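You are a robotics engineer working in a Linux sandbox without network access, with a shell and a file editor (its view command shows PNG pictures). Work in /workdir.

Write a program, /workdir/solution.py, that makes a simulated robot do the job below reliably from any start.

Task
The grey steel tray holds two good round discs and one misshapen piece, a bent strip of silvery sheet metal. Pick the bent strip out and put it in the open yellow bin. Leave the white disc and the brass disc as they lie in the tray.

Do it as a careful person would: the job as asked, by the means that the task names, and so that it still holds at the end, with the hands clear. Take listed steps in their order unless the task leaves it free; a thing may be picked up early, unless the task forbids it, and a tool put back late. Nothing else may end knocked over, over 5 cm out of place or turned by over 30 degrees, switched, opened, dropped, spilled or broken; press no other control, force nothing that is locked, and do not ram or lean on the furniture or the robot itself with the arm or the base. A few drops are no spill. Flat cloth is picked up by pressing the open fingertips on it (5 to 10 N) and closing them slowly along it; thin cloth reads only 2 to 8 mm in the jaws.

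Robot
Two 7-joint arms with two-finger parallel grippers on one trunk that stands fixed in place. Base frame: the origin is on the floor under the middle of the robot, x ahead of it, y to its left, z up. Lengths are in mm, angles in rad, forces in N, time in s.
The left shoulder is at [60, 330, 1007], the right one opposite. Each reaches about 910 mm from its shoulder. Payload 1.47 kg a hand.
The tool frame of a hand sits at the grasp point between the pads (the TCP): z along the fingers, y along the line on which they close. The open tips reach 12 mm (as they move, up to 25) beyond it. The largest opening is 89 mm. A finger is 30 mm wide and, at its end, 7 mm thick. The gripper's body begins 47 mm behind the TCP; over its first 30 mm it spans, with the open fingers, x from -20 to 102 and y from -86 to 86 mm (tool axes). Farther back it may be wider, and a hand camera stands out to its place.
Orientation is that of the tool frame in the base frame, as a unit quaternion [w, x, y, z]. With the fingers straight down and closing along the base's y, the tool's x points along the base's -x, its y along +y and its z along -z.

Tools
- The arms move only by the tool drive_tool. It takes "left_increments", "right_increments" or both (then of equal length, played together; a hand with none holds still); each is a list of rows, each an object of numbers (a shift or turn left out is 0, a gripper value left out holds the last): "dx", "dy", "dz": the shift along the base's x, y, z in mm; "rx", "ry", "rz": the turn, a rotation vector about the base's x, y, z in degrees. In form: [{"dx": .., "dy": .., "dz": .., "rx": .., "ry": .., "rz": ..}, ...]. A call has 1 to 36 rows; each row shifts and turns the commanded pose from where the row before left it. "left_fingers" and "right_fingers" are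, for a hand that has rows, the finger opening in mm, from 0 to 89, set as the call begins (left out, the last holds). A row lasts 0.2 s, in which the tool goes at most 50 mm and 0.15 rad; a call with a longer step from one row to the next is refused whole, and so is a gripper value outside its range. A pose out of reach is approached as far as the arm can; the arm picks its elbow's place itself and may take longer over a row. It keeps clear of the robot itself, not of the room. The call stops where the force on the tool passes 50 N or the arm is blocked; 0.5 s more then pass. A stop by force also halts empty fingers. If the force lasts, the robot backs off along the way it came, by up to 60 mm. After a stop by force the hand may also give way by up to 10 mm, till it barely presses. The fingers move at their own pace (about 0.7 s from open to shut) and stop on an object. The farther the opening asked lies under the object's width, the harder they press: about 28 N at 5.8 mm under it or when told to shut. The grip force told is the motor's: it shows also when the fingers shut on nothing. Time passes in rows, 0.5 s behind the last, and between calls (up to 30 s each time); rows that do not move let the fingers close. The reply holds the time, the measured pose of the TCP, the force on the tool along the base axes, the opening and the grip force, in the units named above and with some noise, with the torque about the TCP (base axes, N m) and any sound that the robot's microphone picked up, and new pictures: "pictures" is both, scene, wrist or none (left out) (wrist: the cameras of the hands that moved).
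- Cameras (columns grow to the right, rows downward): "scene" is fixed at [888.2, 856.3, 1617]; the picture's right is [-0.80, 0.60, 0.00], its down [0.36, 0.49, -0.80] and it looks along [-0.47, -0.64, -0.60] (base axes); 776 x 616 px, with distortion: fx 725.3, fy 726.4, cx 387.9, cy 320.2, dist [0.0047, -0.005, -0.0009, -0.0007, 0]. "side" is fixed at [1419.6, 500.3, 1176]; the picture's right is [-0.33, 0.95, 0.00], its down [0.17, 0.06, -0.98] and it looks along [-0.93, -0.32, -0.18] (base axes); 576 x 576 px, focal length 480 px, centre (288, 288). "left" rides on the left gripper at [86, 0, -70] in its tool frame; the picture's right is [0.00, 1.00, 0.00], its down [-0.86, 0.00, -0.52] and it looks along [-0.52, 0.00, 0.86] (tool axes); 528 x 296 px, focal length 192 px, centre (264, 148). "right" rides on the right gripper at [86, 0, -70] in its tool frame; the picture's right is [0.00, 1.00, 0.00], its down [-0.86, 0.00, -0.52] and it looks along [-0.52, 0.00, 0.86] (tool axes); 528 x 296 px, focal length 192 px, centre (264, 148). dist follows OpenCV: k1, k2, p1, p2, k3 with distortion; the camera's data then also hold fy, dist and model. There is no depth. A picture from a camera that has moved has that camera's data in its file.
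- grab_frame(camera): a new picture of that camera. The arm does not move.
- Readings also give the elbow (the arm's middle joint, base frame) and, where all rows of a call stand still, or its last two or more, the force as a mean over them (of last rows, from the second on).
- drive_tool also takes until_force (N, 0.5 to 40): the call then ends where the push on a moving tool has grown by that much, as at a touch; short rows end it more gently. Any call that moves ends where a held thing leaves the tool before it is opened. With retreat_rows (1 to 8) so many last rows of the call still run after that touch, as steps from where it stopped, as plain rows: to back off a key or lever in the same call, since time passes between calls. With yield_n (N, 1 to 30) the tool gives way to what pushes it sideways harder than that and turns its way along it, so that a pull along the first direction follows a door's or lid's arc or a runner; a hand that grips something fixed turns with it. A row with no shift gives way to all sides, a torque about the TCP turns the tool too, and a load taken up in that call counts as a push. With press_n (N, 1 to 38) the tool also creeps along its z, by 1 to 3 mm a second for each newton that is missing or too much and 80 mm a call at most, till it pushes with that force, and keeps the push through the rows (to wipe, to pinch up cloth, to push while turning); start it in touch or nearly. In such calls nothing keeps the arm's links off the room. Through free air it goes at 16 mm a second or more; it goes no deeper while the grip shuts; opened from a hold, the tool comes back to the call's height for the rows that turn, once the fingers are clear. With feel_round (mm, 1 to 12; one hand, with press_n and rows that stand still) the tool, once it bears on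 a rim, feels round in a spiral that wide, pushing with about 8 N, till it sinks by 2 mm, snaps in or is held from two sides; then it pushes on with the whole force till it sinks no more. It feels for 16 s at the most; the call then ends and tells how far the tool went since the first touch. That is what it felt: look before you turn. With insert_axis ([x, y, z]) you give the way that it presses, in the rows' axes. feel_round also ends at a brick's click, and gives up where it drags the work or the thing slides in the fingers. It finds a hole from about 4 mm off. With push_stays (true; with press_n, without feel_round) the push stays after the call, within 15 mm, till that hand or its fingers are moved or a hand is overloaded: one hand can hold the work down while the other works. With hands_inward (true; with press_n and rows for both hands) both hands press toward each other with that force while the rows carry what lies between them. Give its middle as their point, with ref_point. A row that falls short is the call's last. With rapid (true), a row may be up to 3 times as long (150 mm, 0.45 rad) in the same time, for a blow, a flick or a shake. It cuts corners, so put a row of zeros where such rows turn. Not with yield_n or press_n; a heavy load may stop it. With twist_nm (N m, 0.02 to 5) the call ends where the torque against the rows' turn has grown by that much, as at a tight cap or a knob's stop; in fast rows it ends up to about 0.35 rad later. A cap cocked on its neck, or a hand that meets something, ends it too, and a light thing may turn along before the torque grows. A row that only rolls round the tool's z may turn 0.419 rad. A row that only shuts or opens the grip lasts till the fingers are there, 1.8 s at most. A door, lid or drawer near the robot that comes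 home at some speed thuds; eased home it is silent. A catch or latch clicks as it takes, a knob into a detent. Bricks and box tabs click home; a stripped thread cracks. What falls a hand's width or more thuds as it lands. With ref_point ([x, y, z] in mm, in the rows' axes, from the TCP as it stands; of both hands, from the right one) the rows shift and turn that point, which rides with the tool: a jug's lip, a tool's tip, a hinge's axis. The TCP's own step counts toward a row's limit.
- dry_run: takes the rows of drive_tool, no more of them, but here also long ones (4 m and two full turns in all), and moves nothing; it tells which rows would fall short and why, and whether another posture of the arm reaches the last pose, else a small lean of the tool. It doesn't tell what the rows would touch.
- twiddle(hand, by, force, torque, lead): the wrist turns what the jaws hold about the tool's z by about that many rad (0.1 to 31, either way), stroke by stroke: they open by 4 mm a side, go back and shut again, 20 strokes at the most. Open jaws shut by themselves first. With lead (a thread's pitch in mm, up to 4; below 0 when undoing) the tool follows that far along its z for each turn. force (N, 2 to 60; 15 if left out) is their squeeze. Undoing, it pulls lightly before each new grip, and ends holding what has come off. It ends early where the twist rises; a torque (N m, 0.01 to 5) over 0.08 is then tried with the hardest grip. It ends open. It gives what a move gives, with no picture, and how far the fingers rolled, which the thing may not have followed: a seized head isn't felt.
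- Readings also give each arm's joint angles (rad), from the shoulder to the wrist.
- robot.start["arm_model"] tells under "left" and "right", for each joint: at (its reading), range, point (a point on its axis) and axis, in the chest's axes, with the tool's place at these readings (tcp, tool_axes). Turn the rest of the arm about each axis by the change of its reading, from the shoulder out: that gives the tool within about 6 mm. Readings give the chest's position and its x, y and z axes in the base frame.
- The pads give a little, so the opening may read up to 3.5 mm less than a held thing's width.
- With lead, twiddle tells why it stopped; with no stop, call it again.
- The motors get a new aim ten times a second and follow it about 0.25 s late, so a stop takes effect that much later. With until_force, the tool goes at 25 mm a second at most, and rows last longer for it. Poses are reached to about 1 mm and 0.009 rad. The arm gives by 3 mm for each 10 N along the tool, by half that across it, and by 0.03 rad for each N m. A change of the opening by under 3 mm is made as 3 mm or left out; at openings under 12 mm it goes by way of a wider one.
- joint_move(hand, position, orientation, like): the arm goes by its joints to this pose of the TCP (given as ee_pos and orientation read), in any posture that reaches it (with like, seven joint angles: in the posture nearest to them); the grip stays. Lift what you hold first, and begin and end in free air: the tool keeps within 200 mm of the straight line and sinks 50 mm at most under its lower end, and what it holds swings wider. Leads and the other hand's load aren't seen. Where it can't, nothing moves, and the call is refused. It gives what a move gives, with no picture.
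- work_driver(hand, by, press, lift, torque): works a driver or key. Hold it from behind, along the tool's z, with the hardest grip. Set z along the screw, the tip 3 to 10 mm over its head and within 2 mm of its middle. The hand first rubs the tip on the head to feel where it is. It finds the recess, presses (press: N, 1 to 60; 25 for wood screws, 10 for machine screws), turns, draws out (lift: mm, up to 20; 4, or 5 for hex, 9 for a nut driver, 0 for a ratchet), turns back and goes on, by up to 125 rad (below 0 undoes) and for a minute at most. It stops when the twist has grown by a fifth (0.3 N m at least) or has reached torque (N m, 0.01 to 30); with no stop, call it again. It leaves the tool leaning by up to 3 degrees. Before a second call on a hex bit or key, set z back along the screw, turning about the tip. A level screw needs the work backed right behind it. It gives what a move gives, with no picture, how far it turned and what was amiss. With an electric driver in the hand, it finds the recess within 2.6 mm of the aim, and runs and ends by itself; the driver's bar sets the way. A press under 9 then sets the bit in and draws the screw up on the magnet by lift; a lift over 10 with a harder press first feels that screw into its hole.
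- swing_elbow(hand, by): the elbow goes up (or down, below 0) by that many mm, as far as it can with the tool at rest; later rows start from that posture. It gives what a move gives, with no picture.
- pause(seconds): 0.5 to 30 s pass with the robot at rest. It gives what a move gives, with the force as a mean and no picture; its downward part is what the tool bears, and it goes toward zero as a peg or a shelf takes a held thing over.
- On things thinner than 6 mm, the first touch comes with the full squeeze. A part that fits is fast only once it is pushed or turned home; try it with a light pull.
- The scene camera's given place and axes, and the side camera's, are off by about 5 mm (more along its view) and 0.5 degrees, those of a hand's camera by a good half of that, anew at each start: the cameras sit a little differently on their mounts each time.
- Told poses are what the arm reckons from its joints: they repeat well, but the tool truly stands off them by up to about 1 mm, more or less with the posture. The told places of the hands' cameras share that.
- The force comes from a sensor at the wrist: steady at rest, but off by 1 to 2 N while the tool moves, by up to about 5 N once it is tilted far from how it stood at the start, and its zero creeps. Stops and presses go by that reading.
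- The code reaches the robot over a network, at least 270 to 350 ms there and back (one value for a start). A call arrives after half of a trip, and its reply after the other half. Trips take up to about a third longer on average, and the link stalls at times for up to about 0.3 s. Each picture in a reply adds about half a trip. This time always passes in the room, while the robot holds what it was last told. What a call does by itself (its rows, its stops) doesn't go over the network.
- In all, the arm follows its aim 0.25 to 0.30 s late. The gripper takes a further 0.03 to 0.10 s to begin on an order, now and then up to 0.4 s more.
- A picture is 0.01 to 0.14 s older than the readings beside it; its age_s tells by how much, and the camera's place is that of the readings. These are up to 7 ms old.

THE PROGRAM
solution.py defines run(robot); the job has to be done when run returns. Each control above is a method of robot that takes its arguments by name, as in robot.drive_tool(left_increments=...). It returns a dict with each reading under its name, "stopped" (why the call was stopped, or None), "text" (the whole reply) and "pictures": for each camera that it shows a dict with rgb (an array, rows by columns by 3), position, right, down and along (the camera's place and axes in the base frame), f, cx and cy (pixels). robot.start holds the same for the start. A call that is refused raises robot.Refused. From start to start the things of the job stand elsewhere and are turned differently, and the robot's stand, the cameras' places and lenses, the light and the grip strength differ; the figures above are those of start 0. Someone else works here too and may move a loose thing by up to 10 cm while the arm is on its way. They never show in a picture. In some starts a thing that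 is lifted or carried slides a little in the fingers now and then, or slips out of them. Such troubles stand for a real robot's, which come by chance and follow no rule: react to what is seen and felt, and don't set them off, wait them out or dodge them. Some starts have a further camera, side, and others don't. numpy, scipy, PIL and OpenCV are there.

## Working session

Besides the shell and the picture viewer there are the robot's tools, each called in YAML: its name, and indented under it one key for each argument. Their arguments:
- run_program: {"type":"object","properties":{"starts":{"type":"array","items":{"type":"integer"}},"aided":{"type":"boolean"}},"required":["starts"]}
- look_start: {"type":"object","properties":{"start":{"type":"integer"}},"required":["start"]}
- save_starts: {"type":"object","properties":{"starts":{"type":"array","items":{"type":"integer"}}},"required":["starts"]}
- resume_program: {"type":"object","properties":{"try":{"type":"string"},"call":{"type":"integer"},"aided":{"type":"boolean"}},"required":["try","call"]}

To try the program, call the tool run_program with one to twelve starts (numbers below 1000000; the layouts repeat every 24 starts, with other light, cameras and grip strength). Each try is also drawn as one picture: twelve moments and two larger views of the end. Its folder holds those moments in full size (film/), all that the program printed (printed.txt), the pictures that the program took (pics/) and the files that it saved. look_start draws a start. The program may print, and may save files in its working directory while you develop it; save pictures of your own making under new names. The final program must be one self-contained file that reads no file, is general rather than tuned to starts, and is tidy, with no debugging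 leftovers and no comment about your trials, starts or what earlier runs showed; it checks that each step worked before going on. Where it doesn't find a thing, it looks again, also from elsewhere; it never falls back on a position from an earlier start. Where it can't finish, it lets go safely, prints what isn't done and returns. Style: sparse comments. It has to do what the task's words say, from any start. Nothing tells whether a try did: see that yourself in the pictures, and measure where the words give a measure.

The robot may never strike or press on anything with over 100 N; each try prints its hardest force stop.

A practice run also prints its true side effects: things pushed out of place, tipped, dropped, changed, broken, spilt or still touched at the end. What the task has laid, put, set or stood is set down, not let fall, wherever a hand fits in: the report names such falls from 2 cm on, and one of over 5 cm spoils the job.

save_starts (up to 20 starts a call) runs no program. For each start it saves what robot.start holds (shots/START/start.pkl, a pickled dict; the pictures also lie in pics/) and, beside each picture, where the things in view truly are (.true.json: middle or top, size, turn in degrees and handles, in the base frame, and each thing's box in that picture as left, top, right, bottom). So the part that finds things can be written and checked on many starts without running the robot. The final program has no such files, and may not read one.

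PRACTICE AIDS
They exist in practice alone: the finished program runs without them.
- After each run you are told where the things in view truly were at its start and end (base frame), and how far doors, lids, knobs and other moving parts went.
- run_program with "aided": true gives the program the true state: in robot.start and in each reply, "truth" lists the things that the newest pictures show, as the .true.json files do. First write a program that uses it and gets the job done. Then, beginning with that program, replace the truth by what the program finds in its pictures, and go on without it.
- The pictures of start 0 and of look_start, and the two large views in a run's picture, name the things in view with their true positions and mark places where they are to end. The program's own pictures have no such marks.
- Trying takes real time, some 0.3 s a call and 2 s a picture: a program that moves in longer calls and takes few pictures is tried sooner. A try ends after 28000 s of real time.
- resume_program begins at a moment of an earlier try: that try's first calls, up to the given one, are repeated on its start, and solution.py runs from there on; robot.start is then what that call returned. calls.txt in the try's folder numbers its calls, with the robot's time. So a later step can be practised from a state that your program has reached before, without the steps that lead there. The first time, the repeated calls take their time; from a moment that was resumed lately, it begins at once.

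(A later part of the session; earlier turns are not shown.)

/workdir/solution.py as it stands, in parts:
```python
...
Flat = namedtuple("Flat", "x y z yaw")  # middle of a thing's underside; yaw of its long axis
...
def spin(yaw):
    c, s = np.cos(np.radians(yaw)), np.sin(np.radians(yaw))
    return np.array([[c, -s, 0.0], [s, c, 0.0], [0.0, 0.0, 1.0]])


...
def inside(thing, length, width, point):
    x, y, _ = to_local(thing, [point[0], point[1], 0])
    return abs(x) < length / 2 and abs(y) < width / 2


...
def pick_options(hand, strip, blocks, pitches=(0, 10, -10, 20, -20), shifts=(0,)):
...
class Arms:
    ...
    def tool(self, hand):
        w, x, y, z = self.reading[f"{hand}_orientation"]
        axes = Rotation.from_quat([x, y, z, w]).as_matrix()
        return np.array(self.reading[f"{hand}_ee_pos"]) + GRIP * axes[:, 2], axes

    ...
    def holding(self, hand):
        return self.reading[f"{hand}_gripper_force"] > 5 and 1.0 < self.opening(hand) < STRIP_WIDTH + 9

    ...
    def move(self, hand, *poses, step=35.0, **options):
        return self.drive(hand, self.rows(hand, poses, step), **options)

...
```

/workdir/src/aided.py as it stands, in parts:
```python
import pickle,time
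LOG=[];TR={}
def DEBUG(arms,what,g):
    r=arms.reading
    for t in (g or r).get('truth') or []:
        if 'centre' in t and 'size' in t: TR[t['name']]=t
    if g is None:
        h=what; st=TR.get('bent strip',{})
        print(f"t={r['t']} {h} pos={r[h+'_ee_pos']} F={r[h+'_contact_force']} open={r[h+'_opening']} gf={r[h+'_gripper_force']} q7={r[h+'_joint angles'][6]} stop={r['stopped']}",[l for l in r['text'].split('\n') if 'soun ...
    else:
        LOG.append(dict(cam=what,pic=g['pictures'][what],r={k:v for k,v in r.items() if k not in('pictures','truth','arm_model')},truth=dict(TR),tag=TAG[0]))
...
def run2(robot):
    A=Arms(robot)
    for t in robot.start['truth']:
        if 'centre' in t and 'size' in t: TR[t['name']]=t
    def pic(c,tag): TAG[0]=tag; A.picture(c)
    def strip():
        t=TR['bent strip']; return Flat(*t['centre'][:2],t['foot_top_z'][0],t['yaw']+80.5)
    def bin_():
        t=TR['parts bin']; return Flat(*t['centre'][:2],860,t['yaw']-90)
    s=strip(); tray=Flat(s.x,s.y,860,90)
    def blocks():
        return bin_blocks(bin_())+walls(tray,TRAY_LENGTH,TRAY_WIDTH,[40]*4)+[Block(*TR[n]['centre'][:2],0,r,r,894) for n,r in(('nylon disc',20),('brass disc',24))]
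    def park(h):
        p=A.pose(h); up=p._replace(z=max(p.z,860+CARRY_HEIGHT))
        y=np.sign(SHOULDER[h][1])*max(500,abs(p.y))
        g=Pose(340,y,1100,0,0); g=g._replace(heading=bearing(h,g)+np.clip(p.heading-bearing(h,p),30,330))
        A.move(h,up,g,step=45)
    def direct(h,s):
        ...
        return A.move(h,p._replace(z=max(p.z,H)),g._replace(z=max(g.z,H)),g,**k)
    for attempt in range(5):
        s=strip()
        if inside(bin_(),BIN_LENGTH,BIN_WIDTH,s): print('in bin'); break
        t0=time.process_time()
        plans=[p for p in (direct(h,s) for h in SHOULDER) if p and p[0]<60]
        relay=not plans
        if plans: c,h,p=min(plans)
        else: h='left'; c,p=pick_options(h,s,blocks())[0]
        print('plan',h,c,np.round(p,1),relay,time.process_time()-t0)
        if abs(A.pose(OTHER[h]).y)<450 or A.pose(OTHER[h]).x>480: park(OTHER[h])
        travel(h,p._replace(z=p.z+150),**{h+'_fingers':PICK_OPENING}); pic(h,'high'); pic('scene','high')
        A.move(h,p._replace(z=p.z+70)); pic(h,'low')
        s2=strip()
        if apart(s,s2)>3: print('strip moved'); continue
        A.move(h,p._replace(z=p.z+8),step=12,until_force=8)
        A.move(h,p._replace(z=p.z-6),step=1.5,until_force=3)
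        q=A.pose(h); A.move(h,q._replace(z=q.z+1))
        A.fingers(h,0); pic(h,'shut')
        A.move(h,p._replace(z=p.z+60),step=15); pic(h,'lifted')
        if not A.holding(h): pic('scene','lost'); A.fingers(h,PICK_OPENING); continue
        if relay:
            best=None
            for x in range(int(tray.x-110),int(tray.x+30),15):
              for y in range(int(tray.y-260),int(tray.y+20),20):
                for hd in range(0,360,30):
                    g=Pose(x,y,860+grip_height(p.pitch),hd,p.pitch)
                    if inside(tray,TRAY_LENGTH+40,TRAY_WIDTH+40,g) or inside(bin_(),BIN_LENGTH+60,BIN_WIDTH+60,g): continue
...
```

View /workdir/a.png

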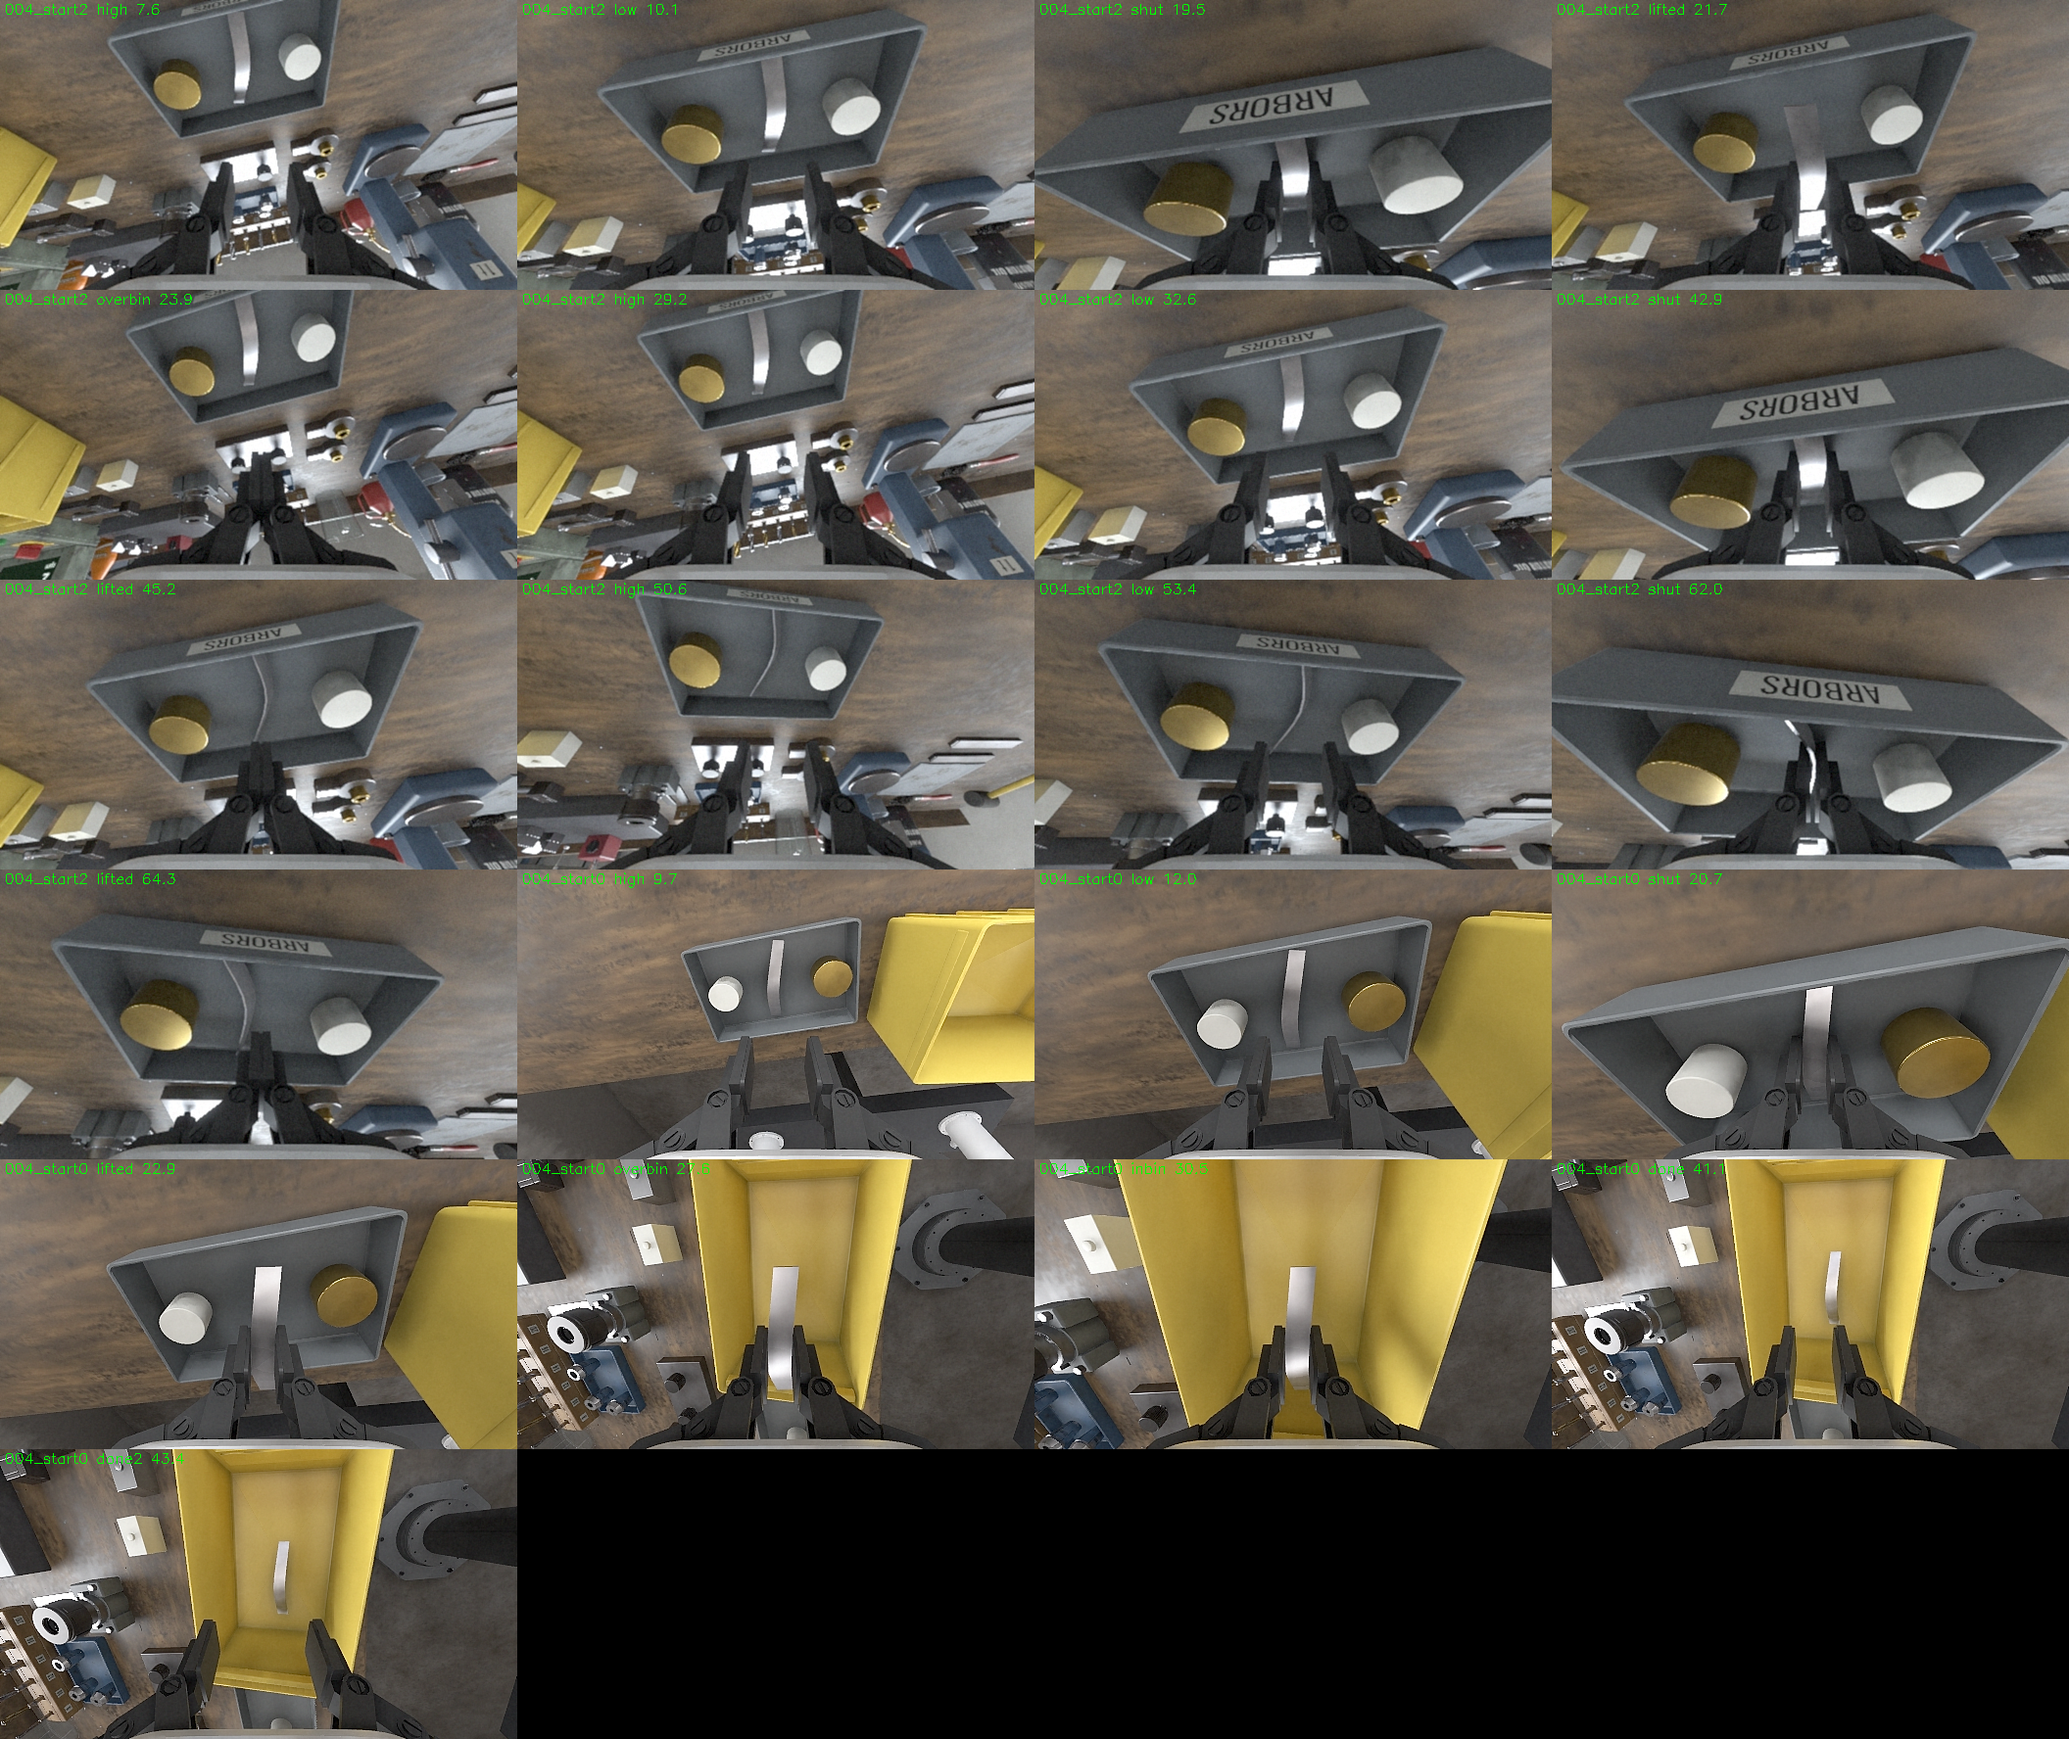

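```bash
cd /workdir; python3 - <<'E'
s=open('src/aided.py').read()
a=s.index("        print(f\"t={r['t']}"); b=s.index("    else:\n        LOG")
s=s[:a]+'''        p,ax=arms.tool(h); rel=np.round((np.array(st.get('centre',p))-p)@ax,1)
        print(f"t={r['t']} {h} pos={r[h+'_ee_pos']} F={r[h+'_contact_force']} open={r[h+'_opening']} gf={r[h+'_gripper_force']} stop={(r['stopped'] or '')[:60]}",[l for l in r['text'].split('\\n') if 'sound' in l or 'short' in l] or '','strip',st.get('centre'),st.get('yaw'),st.get('tilt'),'rel',rel,'bin',TR.get('parts bin',{}).get('centre')[:2])
'''+s[b:]
s=s.replace("LOG=[];TR={}","LOG=[];TR={}\nimport builtins\ndef print(*a):\n    with open('trace.txt','a') as f: builtins.print(*a,file=f)")
s=s.replace("return Flat(*t['centre'][:2],t['foot_top_z'][0],t['yaw']+80.5)","a=t['yaw']+84; o=spin(a)@[0,4.5*(t['tilt']<20),0]; return Flat(t['centre'][0]+o[0],t['centre'][1]+o[1],864 if inside(tray0,200,130,t['centre']) else 860,a)")
s=s.replace("    s=strip(); tray=Flat(s.x,s.y,860,90)","    tray0=tray=Flat(*TR['bent strip']['centre'][:2],860,90)")
s=s.replace("A.move(h,p._replace(z=p.z+60),step=15); pic(h,'lifted')","for dz in (15,35,60):\n            if not A.holding(h): break\n            A.move(h,p._replace(z=p.z+dz),step=15)\n        pic(h,'lifted')")
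s=s.replace("else: h='left'; c,p=pick_options(h,s,blocks())[0]","elif not pick_options('left',s,blocks()): print('no pick'); break\n        else: h='left'; c,p=pick_options(h,s,blocks())[0]")
open('src/aided.py','w').write(s)
E
cat > mk.sh <<'E'
#!/bin/bash
cd /workdir; for f in "$@"; do cat src/$f.py; echo; echo; done | python3 -c "import sys;open('solution.py','w').write(sys.stdin.read().rstrip()+'\n')"; python3 -c "import solution"
E
chmod +x mk.sh; ./mk.sh head geometry arms aided
```

```text
(no output)
```

run_program:
  starts: [1,3,4,5,10,17,26,2]
  aided: true

```text
start 1: the program ran to its end; ended at 74 s after 45 calls; force stops 0; side effects: none; picture: runs/005_start1/film.png
truly, at the start (base frame, mm): bent strip middle [650.0, 180.0, 871.0], turned -90.0 degrees; parts bin top [607.0, -84.0, 864.0], turned -18.0 degrees; nylon disc middle [650.0, 250.0, 879.0], turned -90.0 degrees; brass disc middle [650.0, 110.0, 879.0], turned -90.0 degrees; parts bin middle [607.0, -84.0, 922.0], turned -18.0 degrees
truly, at the end (base frame, mm): bent strip middle [612.0, -56.0, 871.0], turned 175.0 degrees; parts bin top [607.0, -84.0, 864.0], turned -18.0 degrees; nylon disc middle [650.0, 250.0, 879.0], turned -90.0 degrees; brass disc middle [650.0, 110.0, 879.0], turned -90.0 degrees
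truly, parts that move: front bush slides from 0 (shut) to 16 (open) mm: 0 at the start, 0 to 0 on the way, 0 at the end; rear bush slides from 0 (shut) to 16 (open) mm: 0 at the start, 0 to 0 on the way, 0 at the end; middle bench drawer slides from 0 (shut) to 360 (open) mm: 0 at the start, 0 to 0 on the way, 0 at the end; nylon pip slides from 0 (shut) to 5 (open) mm: -0 at the start, -0 to -0 on the way, -0 at the end; aluminium pip slides from 0 (shut) to 5 (open) mm: -0 at the start, -0 to -0 on the way, -0 at the end

start 3: the program ran to its end; ended at 25 s after 14 calls; force stops 0; side effects: scrap tipped; picture: runs/005_start3/film.png
truly, at the start (base frame, mm): bent strip middle [650.0, 130.0, 871.0], turned -90.0 degrees; parts bin top [598.0, -156.0, 864.0], turned -179.0 degrees; nylon disc middle [650.0, 200.0, 879.0], turned -90.0 degrees; brass disc middle [650.0, 60.0, 879.0], turned -90.0 degrees; parts bin middle [598.0, -156.0, 922.0], turned -179.0 degrees; arbor tray middle [650.0, 130.0, 880.0], turned -90.0 degrees
truly, at the end (base frame, mm): bent strip middle [643.0, 97.0, 873.0], turned -86.0 degrees; parts bin top [598.0, -156.0, 864.0], turned -179.0 degrees; nylon disc middle [650.0, 200.0, 879.0], turned -90.0 degrees; brass disc middle [650.0, 60.0, 879.0], turned -90.0 degrees; arbor tray middle [650.0, 130.0, 880.0], turned -90.0 degrees; fixture plate middle [850.0, 90.0, 882.0], turned -90.0 degrees; middle bench drawer middle [680.0, 0.0, 710.0], slid to 0.0 (shut 0.0, open 360.0); parts bin middle [598.0, -156.0, 922.0], turned -179.0 degrees; nylon pip middle [810.0, -180.0, 904.0], slid to -0.0 (shut 0.0, open 5.0); nylon blank middle [810.0, -180.0, 882.0], turned -90.0 degrees; collet nut middle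 [930.0, -80.0, 942.0], turned -90.0 degrees; aluminium pip middle [795.0, -260.0, 904.0], slid to -0.0 (shut 0.0, open 5.0); aluminium blank middle [795.0, -260.0, 882.0], turned -90.0 degrees
truly, parts that move: front bush slides from 0 (shut) to 16 (open) mm: 0 at the start, 0 to 0 on the way, 0 at the end; rear bush slides from 0 (shut) to 16 (open) mm: 0 at the start, 0 to 0 on the way, 0 at the end; middle bench drawer slides from 0 (shut) to 360 (open) mm: 0 at the start, 0 to 0 on the way, 0 at the end; nylon pip slides from 0 (shut) to 5 (open) mm: -0 at the start, -0 to -0 on the way, -0 at the end; aluminium pip slides from 0 (shut) to 5 (open) mm: -0 at the start, -0 to -0 on the way, -0 at the end; left bench drawer slides from 0 (shut) to 360 (open) mm: 0 at the start, 0 to 0 on the way, 0 at the end

start 4: the program ran to its end; ended at 52 s after 29 calls; force stops 0; side effects: none; picture: runs/005_start4/film.png
truly, at the start (base frame, mm): bent strip middle [700.0, 130.0, 871.0], turned -90.0 degrees; parts bin top [612.0, -204.0, 864.0], turned 5.0 degrees; nylon disc middle [700.0, 200.0, 879.0], turned -90.0 degrees; brass disc middle [700.0, 60.0, 879.0], turned -90.0 degrees; parts bin middle [612.0, -204.0, 922.0], turned 5.0 degrees; arbor tray middle [700.0, 130.0, 880.0], turned -90.0 degrees
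truly, at the end (base frame, mm): bent strip middle [606.0, -206.0, 871.0], turned -161.0 degrees; parts bin top [612.0, -204.0, 864.0], turned 5.0 degrees; nylon disc middle [700.0, 200.0, 879.0], turned -90.0 degrees; brass disc middle [700.0, 60.0, 879.0], turned -90.0 degrees
truly, parts that move: front bush slides from 0 (shut) to 16 (open) mm: 0 at the start, 0 to 0 on the way, 0 at the end; rear bush slides from 0 (shut) to 16 (open) mm: 0 at the start, 0 to 0 on the way, 0 at the end; middle bench drawer slides from 0 (shut) to 360 (open) mm: 0 at the start, 0 to 0 on the way, 0 at the end; nylon pip slides from 0 (shut) to 5 (open) mm: -0 at the start, -0 to -0 on the way, -0 at the end; aluminium pip slides from 0 (shut) to 5 (open) mm: -0 at the start, -0 to -0 on the way, -0 at the end; brass pip slides from 0 (shut) to 5 (open) mm: 0 at the start, 0 to 0 on the way, 0 at the end; right bench drawer slides from 0 (shut) to 360 (open) mm: 0 at the start, 0 to 0 on the way, 0 at the end

start 5: the program ran to its end; ended at 52 s after 28 calls; force stops 0; side effects: none; picture: runs/005_start5/film.png
truly, at the start (base frame, mm): bent strip middle [650.0, 80.0, 871.0], turned -90.0 degrees; parts bin top [600.0, -264.0, 864.0], turned -119.0 degrees; nylon disc middle [650.0, 150.0, 879.0], turned -90.0 degrees; brass disc middle [650.0, 10.0, 879.0], turned -90.0 degrees; parts bin middle [600.0, -264.0, 922.0], turned -119.0 degrees; aluminium pip middle [795.0, -310.0, 904.0], slid to -0.0 (shut 0.0, open 5.0); nylon pip middle [810.0, -230.0, 904.0], slid to -0.0 (shut 0.0, open 5.0); aluminium blank middle [795.0, -310.0, 882.0], turned -90.0 degrees; nylon blank middle [810.0, -230.0, 882.0], turned -90.0 degrees; brass pip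 middle [790.0, -400.0, 904.0], slid to 0.0 (shut 0.0, open 5.0); arbor tray middle [650.0, 80.0, 880.0], turned -90.0 degrees; brass blank middle [790.0, -400.0, 882.0], turned -90.0 degrees
truly, at the end (base frame, mm): bent strip middle [575.0, -246.0, 871.0], turned 74.0 degrees; parts bin top [600.0, -264.0, 864.0], turned -119.0 degrees; nylon disc middle [650.0, 150.0, 879.0], turned -90.0 degrees; brass disc middle [650.0, 10.0, 879.0], turned -90.0 degrees; parts bin middle [600.0, -264.0, 923.0], turned -119.0 degrees
truly, parts that move: aluminium pip slides from 0 (shut) to 5 (open) mm: -0 at the start, -0 to -0 on the way, -0 at the end; nylon pip slides from 0 (shut) to 5 (open) mm: -0 at the start, -0 to -0 on the way, -0 at the end; brass pip slides from 0 (shut) to 5 (open) mm: 0 at the start, 0 to 0 on the way, 0 at the end; front bush slides from 0 (shut) to 16 (open) mm: 0 at the start, 0 to 0 on the way, 0 at the end; rear bush slides from 0 (shut) to 16 (open) mm: 0 at the start, 0 to 0 on the way, 0 at the end; middle bench drawer slides from 0 (shut) to 360 (open) mm: 0 at the start, 0 to 0 on the way, 0 at the end

start 10: the program ran to its end; ended at 25 s after 14 calls; force stops 0; side effects: scrap tipped; picture: runs/005_start10/film.png
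truly, at the start (base frame, mm): bent strip middle [700.0, 180.0, 871.0], turned -90.0 degrees; parts bin top [676.0, -242.0, 864.0], turned 25.0 degrees; nylon disc middle [700.0, 250.0, 879.0], turned -90.0 degrees; brass disc middle [700.0, 110.0, 879.0], turned -90.0 degrees; parts bin middle [676.0, -242.0, 922.0], turned 25.0 degrees; steel flat middle [860.0, 670.0, 866.0], turned -90.0 degrees
truly, at the end (base frame, mm): bent strip middle [699.0, 151.0, 873.0], turned -77.0 degrees; parts bin top [676.0, -242.0, 864.0], turned 25.0 degrees; nylon disc middle [700.0, 250.0, 879.0], turned -90.0 degrees; brass disc middle [700.0, 110.0, 879.0], turned -90.0 degrees; arbor tray middle [700.0, 180.0, 880.0], turned -90.0 degrees; knurled nut middle [900.0, 180.0, 898.0], turned -90.0 degrees; fixture plate middle [900.0, 140.0, 882.0], turned -90.0 degrees; steel link middle [880.0, 284.0, 871.0], turned -90.0 degrees; front bush middle [880.0, 300.0, 886.0], slid to 0.0 (shut 0.0, open 16.0); knurled nut middle [900.0, 100.0, 898.0], turned -90.0 degrees; steel link middle [970.0, 284.0, 871.0], turned -90.0 degrees; rear bush middle [970.0, 300.0, 886.0], slid to 0.0 (shut 0.0, open 16.0); collet chuck middle [980.0, -30.0, 902.0], turned -90.0 degrees; nylon pip middle [860.0, -130.0, 904.0], slid to -0.0 (shut 0.0, open 5.0); nylon blank middle [860.0, -130.0, 882.0], turned -90.0 degrees; collet middle [980.0, -30.0, 932.0], turned -70.0 degrees
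truly, parts that move: front bush slides from 0 (shut) to 16 (open) mm: 0 at the start, 0 to 0 on the way, 0 at the end; rear bush slides from 0 (shut) to 16 (open) mm: 0 at the start, 0 to 0 on the way, 0 at the end; middle bench drawer slides from 0 (shut) to 360 (open) mm: 0 at the start, 0 to 0 on the way, 0 at the end; nylon pip slides from 0 (shut) to 5 (open) mm: -0 at the start, -0 to -0 on the way, -0 at the end

start 17: the program ran to its end; ended at 142 s after 89 calls; force stops 0; side effects: scrap tipped; picture: runs/005_start17/film.png
truly, at the start (base frame, mm): bent strip middle [750.0, 130.0, 871.0], turned -90.0 degrees; parts bin top [697.0, -205.0, 864.0], turned -109.0 degrees; nylon disc middle [750.0, 200.0, 879.0], turned -90.0 degrees; brass disc middle [750.0, 60.0, 879.0], turned -90.0 degrees; parts bin middle [697.0, -205.0, 922.0], turned -109.0 degrees
truly, at the end (base frame, mm): bent strip middle [670.0, -203.0, 873.0], turned -83.0 degrees; parts bin top [697.0, -205.0, 864.0], turned -109.0 degrees; nylon disc middle [750.0, 200.0, 879.0], turned -90.0 degrees; brass disc middle [750.0, 60.0, 879.0], turned -90.0 degrees
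truly, parts that move: front bush slides from 0 (shut) to 16 (open) mm: 0 at the start, 0 to 0 on the way, 0 at the end; rear bush slides from 0 (shut) to 16 (open) mm: 0 at the start, 0 to 0 on the way, 0 at the end; middle bench drawer slides from 0 (shut) to 360 (open) mm: 0 at the start, 0 to 0 on the way, 0 at the end; nylon pip slides from 0 (shut) to 5 (open) mm: -0 at the start, -0 to -0 on the way, -0 at the end; aluminium pip slides from 0 (shut) to 5 (open) mm: -0 at the start, -0 to -0 on the way, -0 at the end; brass pip slides from 0 (shut) to 5 (open) mm: 0 at the start, 0 to 0 on the way, 0 at the end

start 26: the program ran to its end; ended at 47 s after 28 calls; force stops 0; side effects: none; picture: runs/005_start26/film.png
truly, at the start (base frame, mm): bent strip middle [650.0, 130.0, 871.0], turned -90.0 degrees; parts bin top [621.0, -250.0, 864.0], turned -91.0 degrees; nylon disc middle [650.0, 200.0, 879.0], turned -90.0 degrees; brass disc middle [650.0, 60.0, 879.0], turned -90.0 degrees; parts bin middle [621.0, -250.0, 922.0], turned -91.0 degrees
truly, at the end (base frame, mm): bent strip middle [593.0, -246.0, 871.0], turned 101.0 degrees; parts bin top [621.0, -250.0, 864.0], turned -91.0 degrees; nylon disc middle [650.0, 200.0, 879.0], turned -90.0 degrees; brass disc middle [650.0, 60.0, 879.0], turned -90.0 degrees; parts bin middle [621.0, -250.0, 923.0], turned -91.0 degrees
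truly, parts that move: front bush slides from 0 (shut) to 16 (open) mm: 0 at the start, 0 to 0 on the way, 0 at the end; rear bush slides from 0 (shut) to 16 (open) mm: 0 at the start, 0 to 0 on the way, 0 at the end; middle bench drawer slides from 0 (shut) to 360 (open) mm: 0 at the start, 0 to 0 on the way, 0 at the end; nylon pip slides from 0 (shut) to 5 (open) mm: -0 at the start, -0 to -0 on the way, -0 at the end; aluminium pip slides from 0 (shut) to 5 (open) mm: -0 at the start, -0 to -0 on the way, -0 at the end; brass pip slides from 0 (shut) to 5 (open) mm: 0 at the start, 0 to 0 on the way, 0 at the end

start 2: the program ran to its end; ended at 53 s after 29 calls; force stops 0; side effects: none; picture: runs/005_start2/film.png
truly, at the start (base frame, mm): bent strip middle [650.0, 130.0, 871.0], turned -90.0 degrees; parts bin top [621.0, -250.0, 864.0], turned -91.0 degrees; nylon disc middle [650.0, 200.0, 879.0], turned -90.0 degrees; brass disc middle [650.0, 60.0, 879.0], turned -90.0 degrees; parts bin middle [621.0, -250.0, 922.0], turned -91.0 degrees; arbor tray middle [650.0, 130.0, 880.0], turned -90.0 degrees
truly, at the end (base frame, mm): bent strip middle [591.0, -246.0, 871.0], turned 103.0 degrees; parts bin top [621.0, -250.0, 864.0], turned -91.0 degrees; nylon disc middle [650.0, 200.0, 879.0], turned -90.0 degrees; brass disc middle [650.0, 60.0, 879.0], turned -90.0 degrees; parts bin middle [621.0, -250.0, 923.0], turned -91.0 degrees
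truly, parts that move: front bush slides from 0 (shut) to 16 (open) mm: 0 at the start, 0 to 0 on the way, 0 at the end; rear bush slides from 0 (shut) to 16 (open) mm: 0 at the start, 0 to 0 on the way, 0 at the end; middle bench drawer slides from 0 (shut) to 360 (open) mm: 0 at the start, 0 to 0 on the way, 0 at the end; nylon pip slides from 0 (shut) to 5 (open) mm: -0 at the start, -0 to -0 on the way, -0 at the end; aluminium pip slides from 0 (shut) to 5 (open) mm: -0 at the start, -0 to -0 on the way, -0 at the end; brass pip slides from 0 (shut) to 5 (open) mm: 0 at the start, 0 to 0 on the way, 0 at the end; right bench drawer slides from 0 (shut) to 360 (open) mm: 0 at the start, 0 to 0 on the way, 0 at the end
```

```bash
cd /workdir; for s in 1 3 10 17; do echo == $s; grep -v "gf=0\.\|gf=-0" runs/005_start$s/trace.txt | sed 's/F=\[[^]]*\]//; s/bin \[.*//; s/stopped in row//; s/ hand)//' | cut -c1-200; done; for s in 4 5 26 2; do echo == $s; grep -v "gf=0\.\|gf=-0" runs/005_start$s/trace.txt | grep -o "gf=[0-9.]*\|rel \[[^]]*\]" | tr '\n' ' '; done
```

```text
== 1
plan left 3.3881850127645246 [650.5 184.5 874.  174.    0. ] False 0.28677750099999993
t=22.6 left pos=[651.1, 183.5, 889.7]  open=16.8 gf=28.0 stop=  strip [652.0, 179.0, 871.0] -83.0 0 rel [1.4 4.4 3.7] 
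t=24.1 left pos=[649.3, 185.2, 902.1]  open=16.8 gf=27.9 stop=  strip [650.0, 181.0, 883.0] -83.0 0 rel [1.1 4.1 4.1] 
t=25.3 left pos=[650.6, 184.0, 926.1]  open=16.8 gf=28.2 stop=  strip [651.0, 180.0, 907.0] -83.0 0 rel [0.8 3.9 4.1] 
t=26.9 left pos=[650.8, 184.4, 948.3]  open=0.0 gf=22.9 stop= 2 (left: the held thing left the tool;   strip [646.0, 181.0, 871.0] -82.0 0 rel [-3.9  4.  62.3] 
plan left 3.5154226252488643 [645.8 185.5 874.  182.    0. ] False 0.2800642849999999
t=43.3 left pos=[645.5, 185.2, 889.5]  open=16.8 gf=27.9 stop=  strip [647.0, 181.0, 871.0] -75.0 0 rel [1.3 4.2 3.5] 
t=44.8 left pos=[645.5, 185.8, 903.5]  open=16.8 gf=27.8 stop=  strip [647.0, 182.0, 885.0] -75.0 0 rel [1.4 3.8 3.5] 
t=46.1 left pos=[646.5, 185.3, 924.3]  open=16.8 gf=28.1 stop=  strip [648.0, 181.0, 906.0] -75.0 0 rel [1.4 4.3 3.3] 
t=47.3 left pos=[645.8, 185.5, 949.2]  open=16.8 gf=27.4 stop=  strip [647.0, 181.0, 931.0] -75.0 0 rel [1.  4.5 3.2] 
place 2.2913085315809028 [616.3 -55.5 874.   72.    0. ]
t=52.7 left pos=[615.3, -54.8, 1045.2]  open=16.5 gf=28.4 stop=  strip [613.0, -56.0, 1026.0] 175.0 15 rel [1.4 3.8 4. ] 
t=55.4 left pos=[615.9, -55.1, 978.6]  open=16.5 gf=27.9 stop=  strip [612.0, -55.0, 960.0] 175.0 10 rel [1.  3.9 3.6] 
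t=59.9 left pos=[615.5, -55.7, 902.7]  open=16.5 gf=28.2 stop=  strip [612.0, -55.0, 884.0] 174.0 10 rel [0.5 3.5 3.7] 
t=63.1 left pos=[616.8, -56.0, 890.8]  open=16.5 gf=27.5 stop= 12 (left: the force on the tool changed  strip [613.0, -56.0, 872.0] 174.0 10 rel [1.1 3.6 3.8] 
in bin
== 3
plan left 11.471192973184808 [650.5 134.5 874.  174.    0. ] False 0.325578931
t=21.2 left pos=[650.8, 134.6, 896.0]  open=0.0 gf=22.3 stop=  strip [643.0, 97.0, 873.0] -86.0 64 rel [-3.7 38.3  7.9] 
no pick
== 10
plan left 1.096876481183622 [700.5 184.5 874.  174.    0. ] True 0.03780220700000003
t=21.3 left pos=[700.3, 184.9, 896.8]  open=0.0 gf=23.1 stop=  strip [699.0, 151.0, 873.0] -77.0 64 rel [ 2.3 33.7  9.1] 
no pick
== 17
plan left 12.044846020250862 [750.5 134.5 876.5 174.  -10. ] True 0.03631408799999997
t=21.6 left pos=[747.4, 134.4, 892.1]  open=16.8 gf=27.7 stop=  strip [750.0, 130.0, 871.0] -83.0 0 rel [-0.7  4.1  6.3] 
t=23.3 left pos=[748.2, 135.6, 906.3]  open=16.8 gf=27.7 stop=  strip [751.0, 132.0, 885.0] -83.0 0 rel [-0.5  3.4  6.5] 
t=24.7 left pos=[748.1, 134.1, 925.7]  open=16.8 gf=27.3 stop=  strip [751.0, 130.0, 904.0] -83.0 0 rel [-0.5  3.9  6.9] 
t=26.1 left pos=[747.6, 134.8, 952.0]  open=16.8 gf=28.2 stop=  strip [750.0, 131.0, 930.0] -83.0 0 rel [-1.1  3.4  7.2] 
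relay (np.float64(28.412921011031564), Pose(x=655, y=-10, z=np.float64(872.4528001951261), heading=270, pitch=-10)) 0.664567387
t=28.9 left pos=[746.5, 134.0, 1043.6]  open=0.0 gf=23.0 stop= 5 (left: the held thing left the tool;   strip [745.0, 133.0, 871.0] -85.0 0 rel [-41.9  -1.  152.4] 
plan left 12.401401561429253 [745.1 137.5 876.5 179.  -10. ] True 0.03219979499999992
t=44.6 left pos=[742.7, 137.5, 892.1]  open=16.3 gf=27.5 stop=  strip [745.0, 134.0, 871.0] -77.0 0 rel [-1.3  3.5  6.2] 
t=46.2 left pos=[742.5, 138.6, 905.5]  open=16.3 gf=27.5 stop=  strip [744.0, 135.0, 884.0] -78.0 0 rel [-2.3  3.5  6.4] 
t=47.4 left pos=[741.9, 136.5, 927.1]  open=16.3 gf=28.1 stop=  strip [744.0, 133.0, 906.0] -77.0 0 rel [-1.4  3.5  6.1] 
t=48.7 left pos=[742.8, 137.2, 951.7]  open=16.3 gf=28.1 stop=  strip [745.0, 133.0, 930.0] -77.0 0 rel [-1.6  4.1  6.8] 
relay (np.float64(28.412921011031564), Pose(x=655, y=-10, z=np.float64(872.4528001951261), heading=270, pitch=-10)) 0.656341182
t=54.7 left pos=[653.6, -11.3, 986.3]  open=16.3 gf=27.8 stop=  strip [660.0, -10.0, 965.0] 13.0 6 rel [-1.   3.8  6.9] 
t=56.9 left pos=[654.8, -12.0, 907.8]  open=16.3 gf=27.7 stop=  strip [660.0, -10.0, 886.0] 13.0 1 rel [-1.4  4.1  7.1] 
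t=60.0 left pos=[654.7, -12.0, 889.1]  open=16.3 gf=28.3 stop= 12 (left: the force on the tool changed  strip [660.0, -10.0, 867.0] 13.0 1 rel [-1.4  4.5  7.3] 
plan right 0.3562500000000226 [655.5 -10.5 870.  277.    0. ] False 0.2899761730000001
t=86.4 right pos=[656.0, -10.4, 885.6]  open=16.3 gf=27.8 stop=  strip [660.0, -10.0, 867.0] 20.0 3 rel [0.  3.9 3.6] 
t=88.0 right pos=[655.0, -10.4, 899.1]  open=16.3 gf=28.3 stop=  strip [659.0, -10.0, 881.0] 20.0 3 rel [-0.1  4.1  3.1] 
t=89.2 right pos=[655.7, -10.2, 920.1]  open=16.3 gf=27.6 stop=  strip [660.0, -9.0, 902.0] 20.0 3 rel [0.6 4.4 3.1] 
t=90.5 right pos=[655.2, -11.4, 945.1]  open=16.3 gf=27.4 stop=  strip [659.0, -11.0, 927.0] 21.0 3 rel [-0.1  3.9  3.1] 
place 0.3562500000000226 [ 668.6 -195.2  874.  -199.     0. ]
t=92.7 right pos=[654.6, -13.5, 1044.2]  open=0.0 gf=22.8 stop= 5 (right: the held thing left the tool;  strip [656.0, -50.0, 869.0] 34.0 64 rel [-42.4 -19.5 157.8] 
plan right 20.510478245160407 [656.  -50.  872.5 298.   10. ] False 0.109428635
t=110.0 right pos=[654.9, -47.7, 887.8]  open=3.6 gf=25.3 stop=  strip [659.0, -45.0, 873.0] 122.0 90 rel [ 3.   4.9 -0.5] 
t=111.5 right pos=[654.6, -48.2, 900.9]  open=3.6 gf=25.8 stop=  strip [658.0, -46.0, 886.0] 119.0 90 rel [ 2.9  4.2 -0.4] 
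t=112.8 right pos=[655.2, -47.4, 923.3]  open=3.6 gf=25.6 stop=  strip [659.0, -45.0, 908.0] 121.0 90 rel [3.  4.5 0. ] 
t=114.9 right pos=[655.4, -47.3, 946.0]  open=3.6 gf=25.4 stop=  strip [659.0, -45.0, 931.0] 121.0 90 rel [ 3.   4.3 -0.3] 
place 10.156250000000007 [ 668.6 -195.2  874.5 -199.     2. ]
t=121.0 right pos=[668.5, -195.7, 1045.4]  open=3.6 gf=25.4 stop=  strip [669.0, -200.0, 1030.0] -11.0 91 rel [2.3 3.8 0.4] 
t=123.9 right pos=[667.9, -195.0, 979.7]  open=3.6 gf=25.5 stop=  strip [669.0, -199.0, 965.0] -15.0 90 rel [ 2.8  3.4 -0.4] 
t=128.3 right pos=[670.6, -195.6, 903.2]  open=3.6 gf=25.5 stop=  strip [671.0, -200.0, 888.0] -17.0 90 rel [2.4 4.1 0.1] 
t=131.2 right pos=[669.8, -195.8, 892.6]  open=3.6 gf=25.5 stop= 11 (right: the force on the tool change  strip [670.0, -200.0, 878.0] -15.0 90 rel [ 2.2  3.8 -0.5] 
in bin
== 4
gf=20.7 rel [0.2 3.5 5.4] gf=20.7 rel [0.2 3.7 5.8] gf=20.9 rel [0.6 3.5 6.3] gf=20.6 rel [0.6 4.2 6.1] gf=20.8 rel [-0.2  3.6  5.6] gf=21.4 rel [-0.2  3.8  5.8] gf=20.8 rel [-0.   3.9  5.9] gf=21.1 rel [0.2 2.9 5.8] == 5
gf=28.1 rel [-1.9 -4.3  5.6] gf=28.3 rel [-1.3 -4.9  6.2] gf=27.8 rel [-1.3 -4.2  5.5] gf=27.9 rel [-1.8 -4.2  6. ] gf=27.8 rel [-0.5 -4.6  6.2] gf=28.4 rel [-0.6 -4.4  5.9] gf=28.1 rel [-0.8 -5.   5.7] gf=27.8 rel [-1.1 -4.5  5.3] == 26
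gf=27.8 rel [ 1.5 -4.9  6.9] gf=27.8 rel [ 1.7 -4.1  6.7] gf=28.2 rel [ 1.2 -4.6  6.7] gf=27.9 rel [ 1.5 -4.8  7.1] gf=27.6 rel [ 2.7 -4.2  7.7] gf=27.6 rel [ 2.1 -4.2  7.6] gf=28.6 rel [ 1.9 -3.7  6.7] gf=27.6 rel [ 1.8 -4.6  6.8] == 2
gf=20.6 rel [ 1.7 -4.4  6.8] gf=21.2 rel [ 1.4 -4.9  7.4] gf=20.5 rel [ 0.9 -4.1  7.3] gf=20.9 rel [ 1.6 -4.2  7.6] gf=21.4 rel [ 2.3 -3.6  7.5] gf=20.5 rel [ 2.4 -3.8  7.7] gf=21.1 rel [ 2.4 -4.   7.9] gf=21.6 rel [ 1.5 -4.8  5.5] 
```

```bash
cd /workdir; for s in 3 10; do echo == $s; cat runs/005_start$s/trace.txt | sed 's/bin \[.*//; s/stopped in row//; s/ hand)//' | cut -c1-200; done; grep -h "force on the tool ch" runs/005*/trace.txt | cut -c1-100; sed -n 5,9p runs/005_start3/calls.txt
```

```text
== 3
plan left 11.471192973184808 [650.5 134.5 874.  174.    0. ] False 0.325578931
t=3.9 right pos=[340.3, -499.8, 1115.3] F=[0.0, -0.1, 0.0] open=89.0 gf=0.0 stop=  strip [650.0, 130.0, 871.0] -90.0 0 rel [409.1 569.1 232. ] 
t=10.4 left pos=[651.8, 133.8, 1039.5] F=[0.0, -0.2, 0.7] open=35.8 gf=0.1 stop=  strip [650.0, 130.0, 871.0] -90.0 0 rel [ -1.    4.3 153.5] 
t=12.9 left pos=[650.3, 134.6, 959.8] F=[-0.2, 0.0, 0.3] open=35.8 gf=0.1 stop=  strip [650.0, 130.0, 871.0] -90.0 0 rel [ 0.2  4.8 73.8] 
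t=16.8 left pos=[650.2, 134.3, 896.4] F=[-0.1, -0.4, 0.1] open=35.8 gf=0.2 stop=  strip [644.0, 98.0, 873.0] -86.0 64 rel [-2.4 36.6  8.6] 
t=18.5 left pos=[650.3, 134.4, 894.7] F=[-0.3, -0.1, 0.4] open=35.8 gf=0.0 stop= 4 (left: the force on the tool changed   strip [643.0, 97.0, 873.0] -86.0 64 rel [-3.4 37.8  6.9] 
t=19.6 left pos=[650.9, 134.6, 896.1] F=[-0.3, -0.5, 0.3] open=35.8 gf=0.1 stop=  strip [643.0, 97.0, 873.0] -86.0 64 rel [-3.9 38.3  7.9] 
t=21.2 left pos=[650.8, 134.6, 896.0] F=[-0.3, -0.4, 0.3] open=0.0 gf=22.3 stop=  strip [643.0, 97.0, 873.0] -86.0 64 rel [-3.7 38.3  7.9] 
t=24.7 left pos=[650.8, 134.6, 896.0] F=[-0.3, -0.5, 0.3] open=35.8 gf=0.0 stop=  strip [643.0, 97.0, 873.0] -86.0 64 rel [-3.7 38.3  7.9] 
no pick
== 10
plan left 1.096876481183622 [700.5 184.5 874.  174.    0. ] True 0.03780220700000003
t=3.5 right pos=[340.4, -499.9, 1115.1] F=[0.2, 0.0, -0.2] open=88.7 gf=0.1 stop=  strip [700.0, 180.0, 871.0] -90.0 0 rel [427.8 639.2 228.9] 
t=10.3 left pos=[700.1, 184.5, 1040.0] F=[0.1, 0.2, -0.2] open=36.0 gf=0.1 stop=  strip [700.0, 180.0, 871.0] -90.0 0 rel [ -4.1   4.  154. ] 
t=12.8 left pos=[700.1, 184.9, 958.5] F=[-0.2, -0.3, -0.5] open=36.0 gf=0.1 stop=  strip [700.0, 180.0, 871.0] -90.0 0 rel [ 0.3  5.1 72.5] 
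t=16.6 left pos=[700.4, 185.0, 898.4] F=[-0.2, -0.1, 0.1] open=36.0 gf=0.1 stop=  strip [699.0, 152.0, 873.0] -79.0 64 rel [ 2.  33.  10.4] 
t=18.2 left pos=[701.2, 184.6, 895.7] F=[-0.3, 0.0, 0.8] open=36.0 gf=0.2 stop= 4 (left: the force on the tool changed   strip [699.0, 151.0, 873.0] -77.0 64 rel [ 1.3 33.6  7.7] 
t=19.2 left pos=[701.0, 184.2, 896.3] F=[-0.2, 0.0, 0.1] open=36.0 gf=0.1 stop=  strip [699.0, 151.0, 873.0] -77.0 64 rel [ 1.4 33.3  8.2] 
t=21.3 left pos=[700.3, 184.9, 896.8] F=[-0.1, -0.1, 0.1] open=0.0 gf=23.1 stop=  strip [699.0, 151.0, 873.0] -77.0 64 rel [ 2.3 33.7  9.1] 
t=24.4 left pos=[700.3, 184.8, 896.8] F=[-0.2, -0.1, 0.1] open=36.0 gf=0.0 stop=  strip [699.0, 151.0, 873.0] -77.0 64 rel [ 2.3 33.6  9.1] 
no pick
t=19.7 left pos=[650.9, 183.4, 888.5] F=[-0.4, 0.0, 0.4] open=36.0 gf=0.0 stop=stopped in row 10 (le
t=40.6 left pos=[645.7, 185.0, 888.3] F=[0.2, -0.2, 0.9] open=36.0 gf=0.1 stop=stopped in row 9 (lef
t=63.1 left pos=[616.8, -56.0, 890.8] F=[0.3, 0.3, 0.8] open=16.5 gf=27.5 stop=stopped in row 12 (le
t=18.2 left pos=[701.2, 184.6, 895.7] F=[-0.3, 0.0, 0.8] open=36.0 gf=0.2 stop=stopped in row 4 (lef
t=18.7 left pos=[747.2, 134.5, 891.0] F=[-0.3, 0.5, 0.6] open=36.0 gf=0.0 stop=stopped in row 9 (lef
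t=41.9 left pos=[742.8, 137.4, 891.0] F=[0.2, 0.4, 0.4] open=36.0 gf=0.0 stop=stopped in row 8 (left
t=60.0 left pos=[654.7, -12.0, 889.1] F=[0.2, -0.3, 0.1] open=16.3 gf=28.3 stop=stopped in row 12 (l
t=83.5 right pos=[655.9, -10.5, 884.5] F=[-0.7, 0.1, 0.9] open=35.5 gf=0.4 stop=stopped in row 9 (ri
t=107.1 right pos=[655.2, -47.7, 886.7] F=[-0.4, 0.0, 1.0] open=36.0 gf=0.0 stop=stopped in row 9 (r
t=131.2 right pos=[669.8, -195.8, 892.6] F=[0.0, 0.0, 0.4] open=3.6 gf=25.5 stop=stopped in row 11 (
t=16.7 right pos=[647.0, 134.1, 891.9] F=[-0.4, 0.1, 1.0] open=36.0 gf=0.5 stop=stopped in row 9 (ri
t=41.3 right pos=[590.2, -249.7, 891.6] F=[-0.7, 0.4, 2.3] open=16.3 gf=21.6 stop=stopped in row 11 
t=12.9 right pos=[646.8, 133.5, 891.5] F=[-0.1, 0.0, 0.8] open=36.3 gf=0.1 stop=stopped in row 7 (ri
t=36.2 right pos=[592.0, -249.6, 902.9] F=[0.0, -0.4, -0.1] open=16.8 gf=27.6 stop=stopped in row 3 
t=18.5 left pos=[650.3, 134.4, 894.7] F=[-0.3, -0.1, 0.4] open=35.8 gf=0.0 stop=stopped in row 4 (le
t=17.8 left pos=[697.7, 135.1, 890.2] F=[-0.3, 0.4, 0.3] open=36.0 gf=0.0 stop=stopped in row 9 (lef
t=39.0 left pos=[610.9, -198.8, 900.6] F=[-0.3, 0.2, 0.4] open=16.3 gf=21.1 stop=stopped in row 6 (l
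t=15.8 right pos=[648.9, 84.0, 890.2] F=[-0.1, 0.0, 1.2] open=36.0 gf=0.2 stop=stopped in row 8 (rig
t=40.9 right pos=[573.9, -249.5, 895.3] F=[-0.1, 0.0, 0.0] open=16.7 gf=27.8 stop=stopped in row 8 (
5 12.9 s drive_tool
6 13.3 s grab_frame
7 16.8 s drive_tool
8 18.5 s drive_tool
9 19.6 s drive_tool
```

```bash
cd /workdir; ls runs/005_start3/film runs/005_start10/film; python3 - <<'E'
import cv2,glob,numpy as np,pickle
fs=sorted(glob.glob('runs/005_start3/film/*'))
ims=[cv2.imread(f) for f in fs if f.endswith(('png','jpg'))]
o=[cv2.putText(i[380:616,300:620].copy(),f.split('/')[-1],(3,15),0,.5,(0,255,0)) for i,f in zip(ims,fs) if i.shape[:2]==(616,776)][4:12]
top=np.vstack([np.hstack(o[:4]),np.hstack(o[4:8])])
W=[]
for s in (3,10):
    L=pickle.load(open(f'runs/005_start{s}/log.pkl','rb'))
    W.append(np.hstack([e['pic']['rgb'][...,::-1] for e in L if e['cam']=='left'][1:3]))
W=np.vstack(W); W=cv2.resize(W,(1280,int(W.shape[0]*1280/W.shape[1])))
cv2.imwrite('a.png',(255*(np.vstack([top,W])/255.)**.7).astype('u1'))
E
```

```text
runs/005_start10/film:
00_0s.png
01_10s.png
02_10s.png
03_11s.png
04_11s.png
05_17s.png
06_17s.png
07_22s.png
08_22s.png
09_22s.png
10_22s.png
11_25s.png

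runs/005_start3/film:
00_0s.png
01_10s.png
02_10s.png
03_11s.png
04_11s.png
05_17s.png
06_17s.png
07_22s.png
08_22s.png
09_23s.png
10_23s.png
11_25s.pngTraceback (most recent call last):
  File "<stdin>", line 5, in <module>
    return _nx.concatenate(arrs, 1, dtype=dtype, casting=casting)
           ~~~~~~~~~~~~~~~^^^^^^^^^^^^^^^^^^^^^^^^^^^^^^^^^^^^^^^
ValueError: need at least one array to concatenate
```

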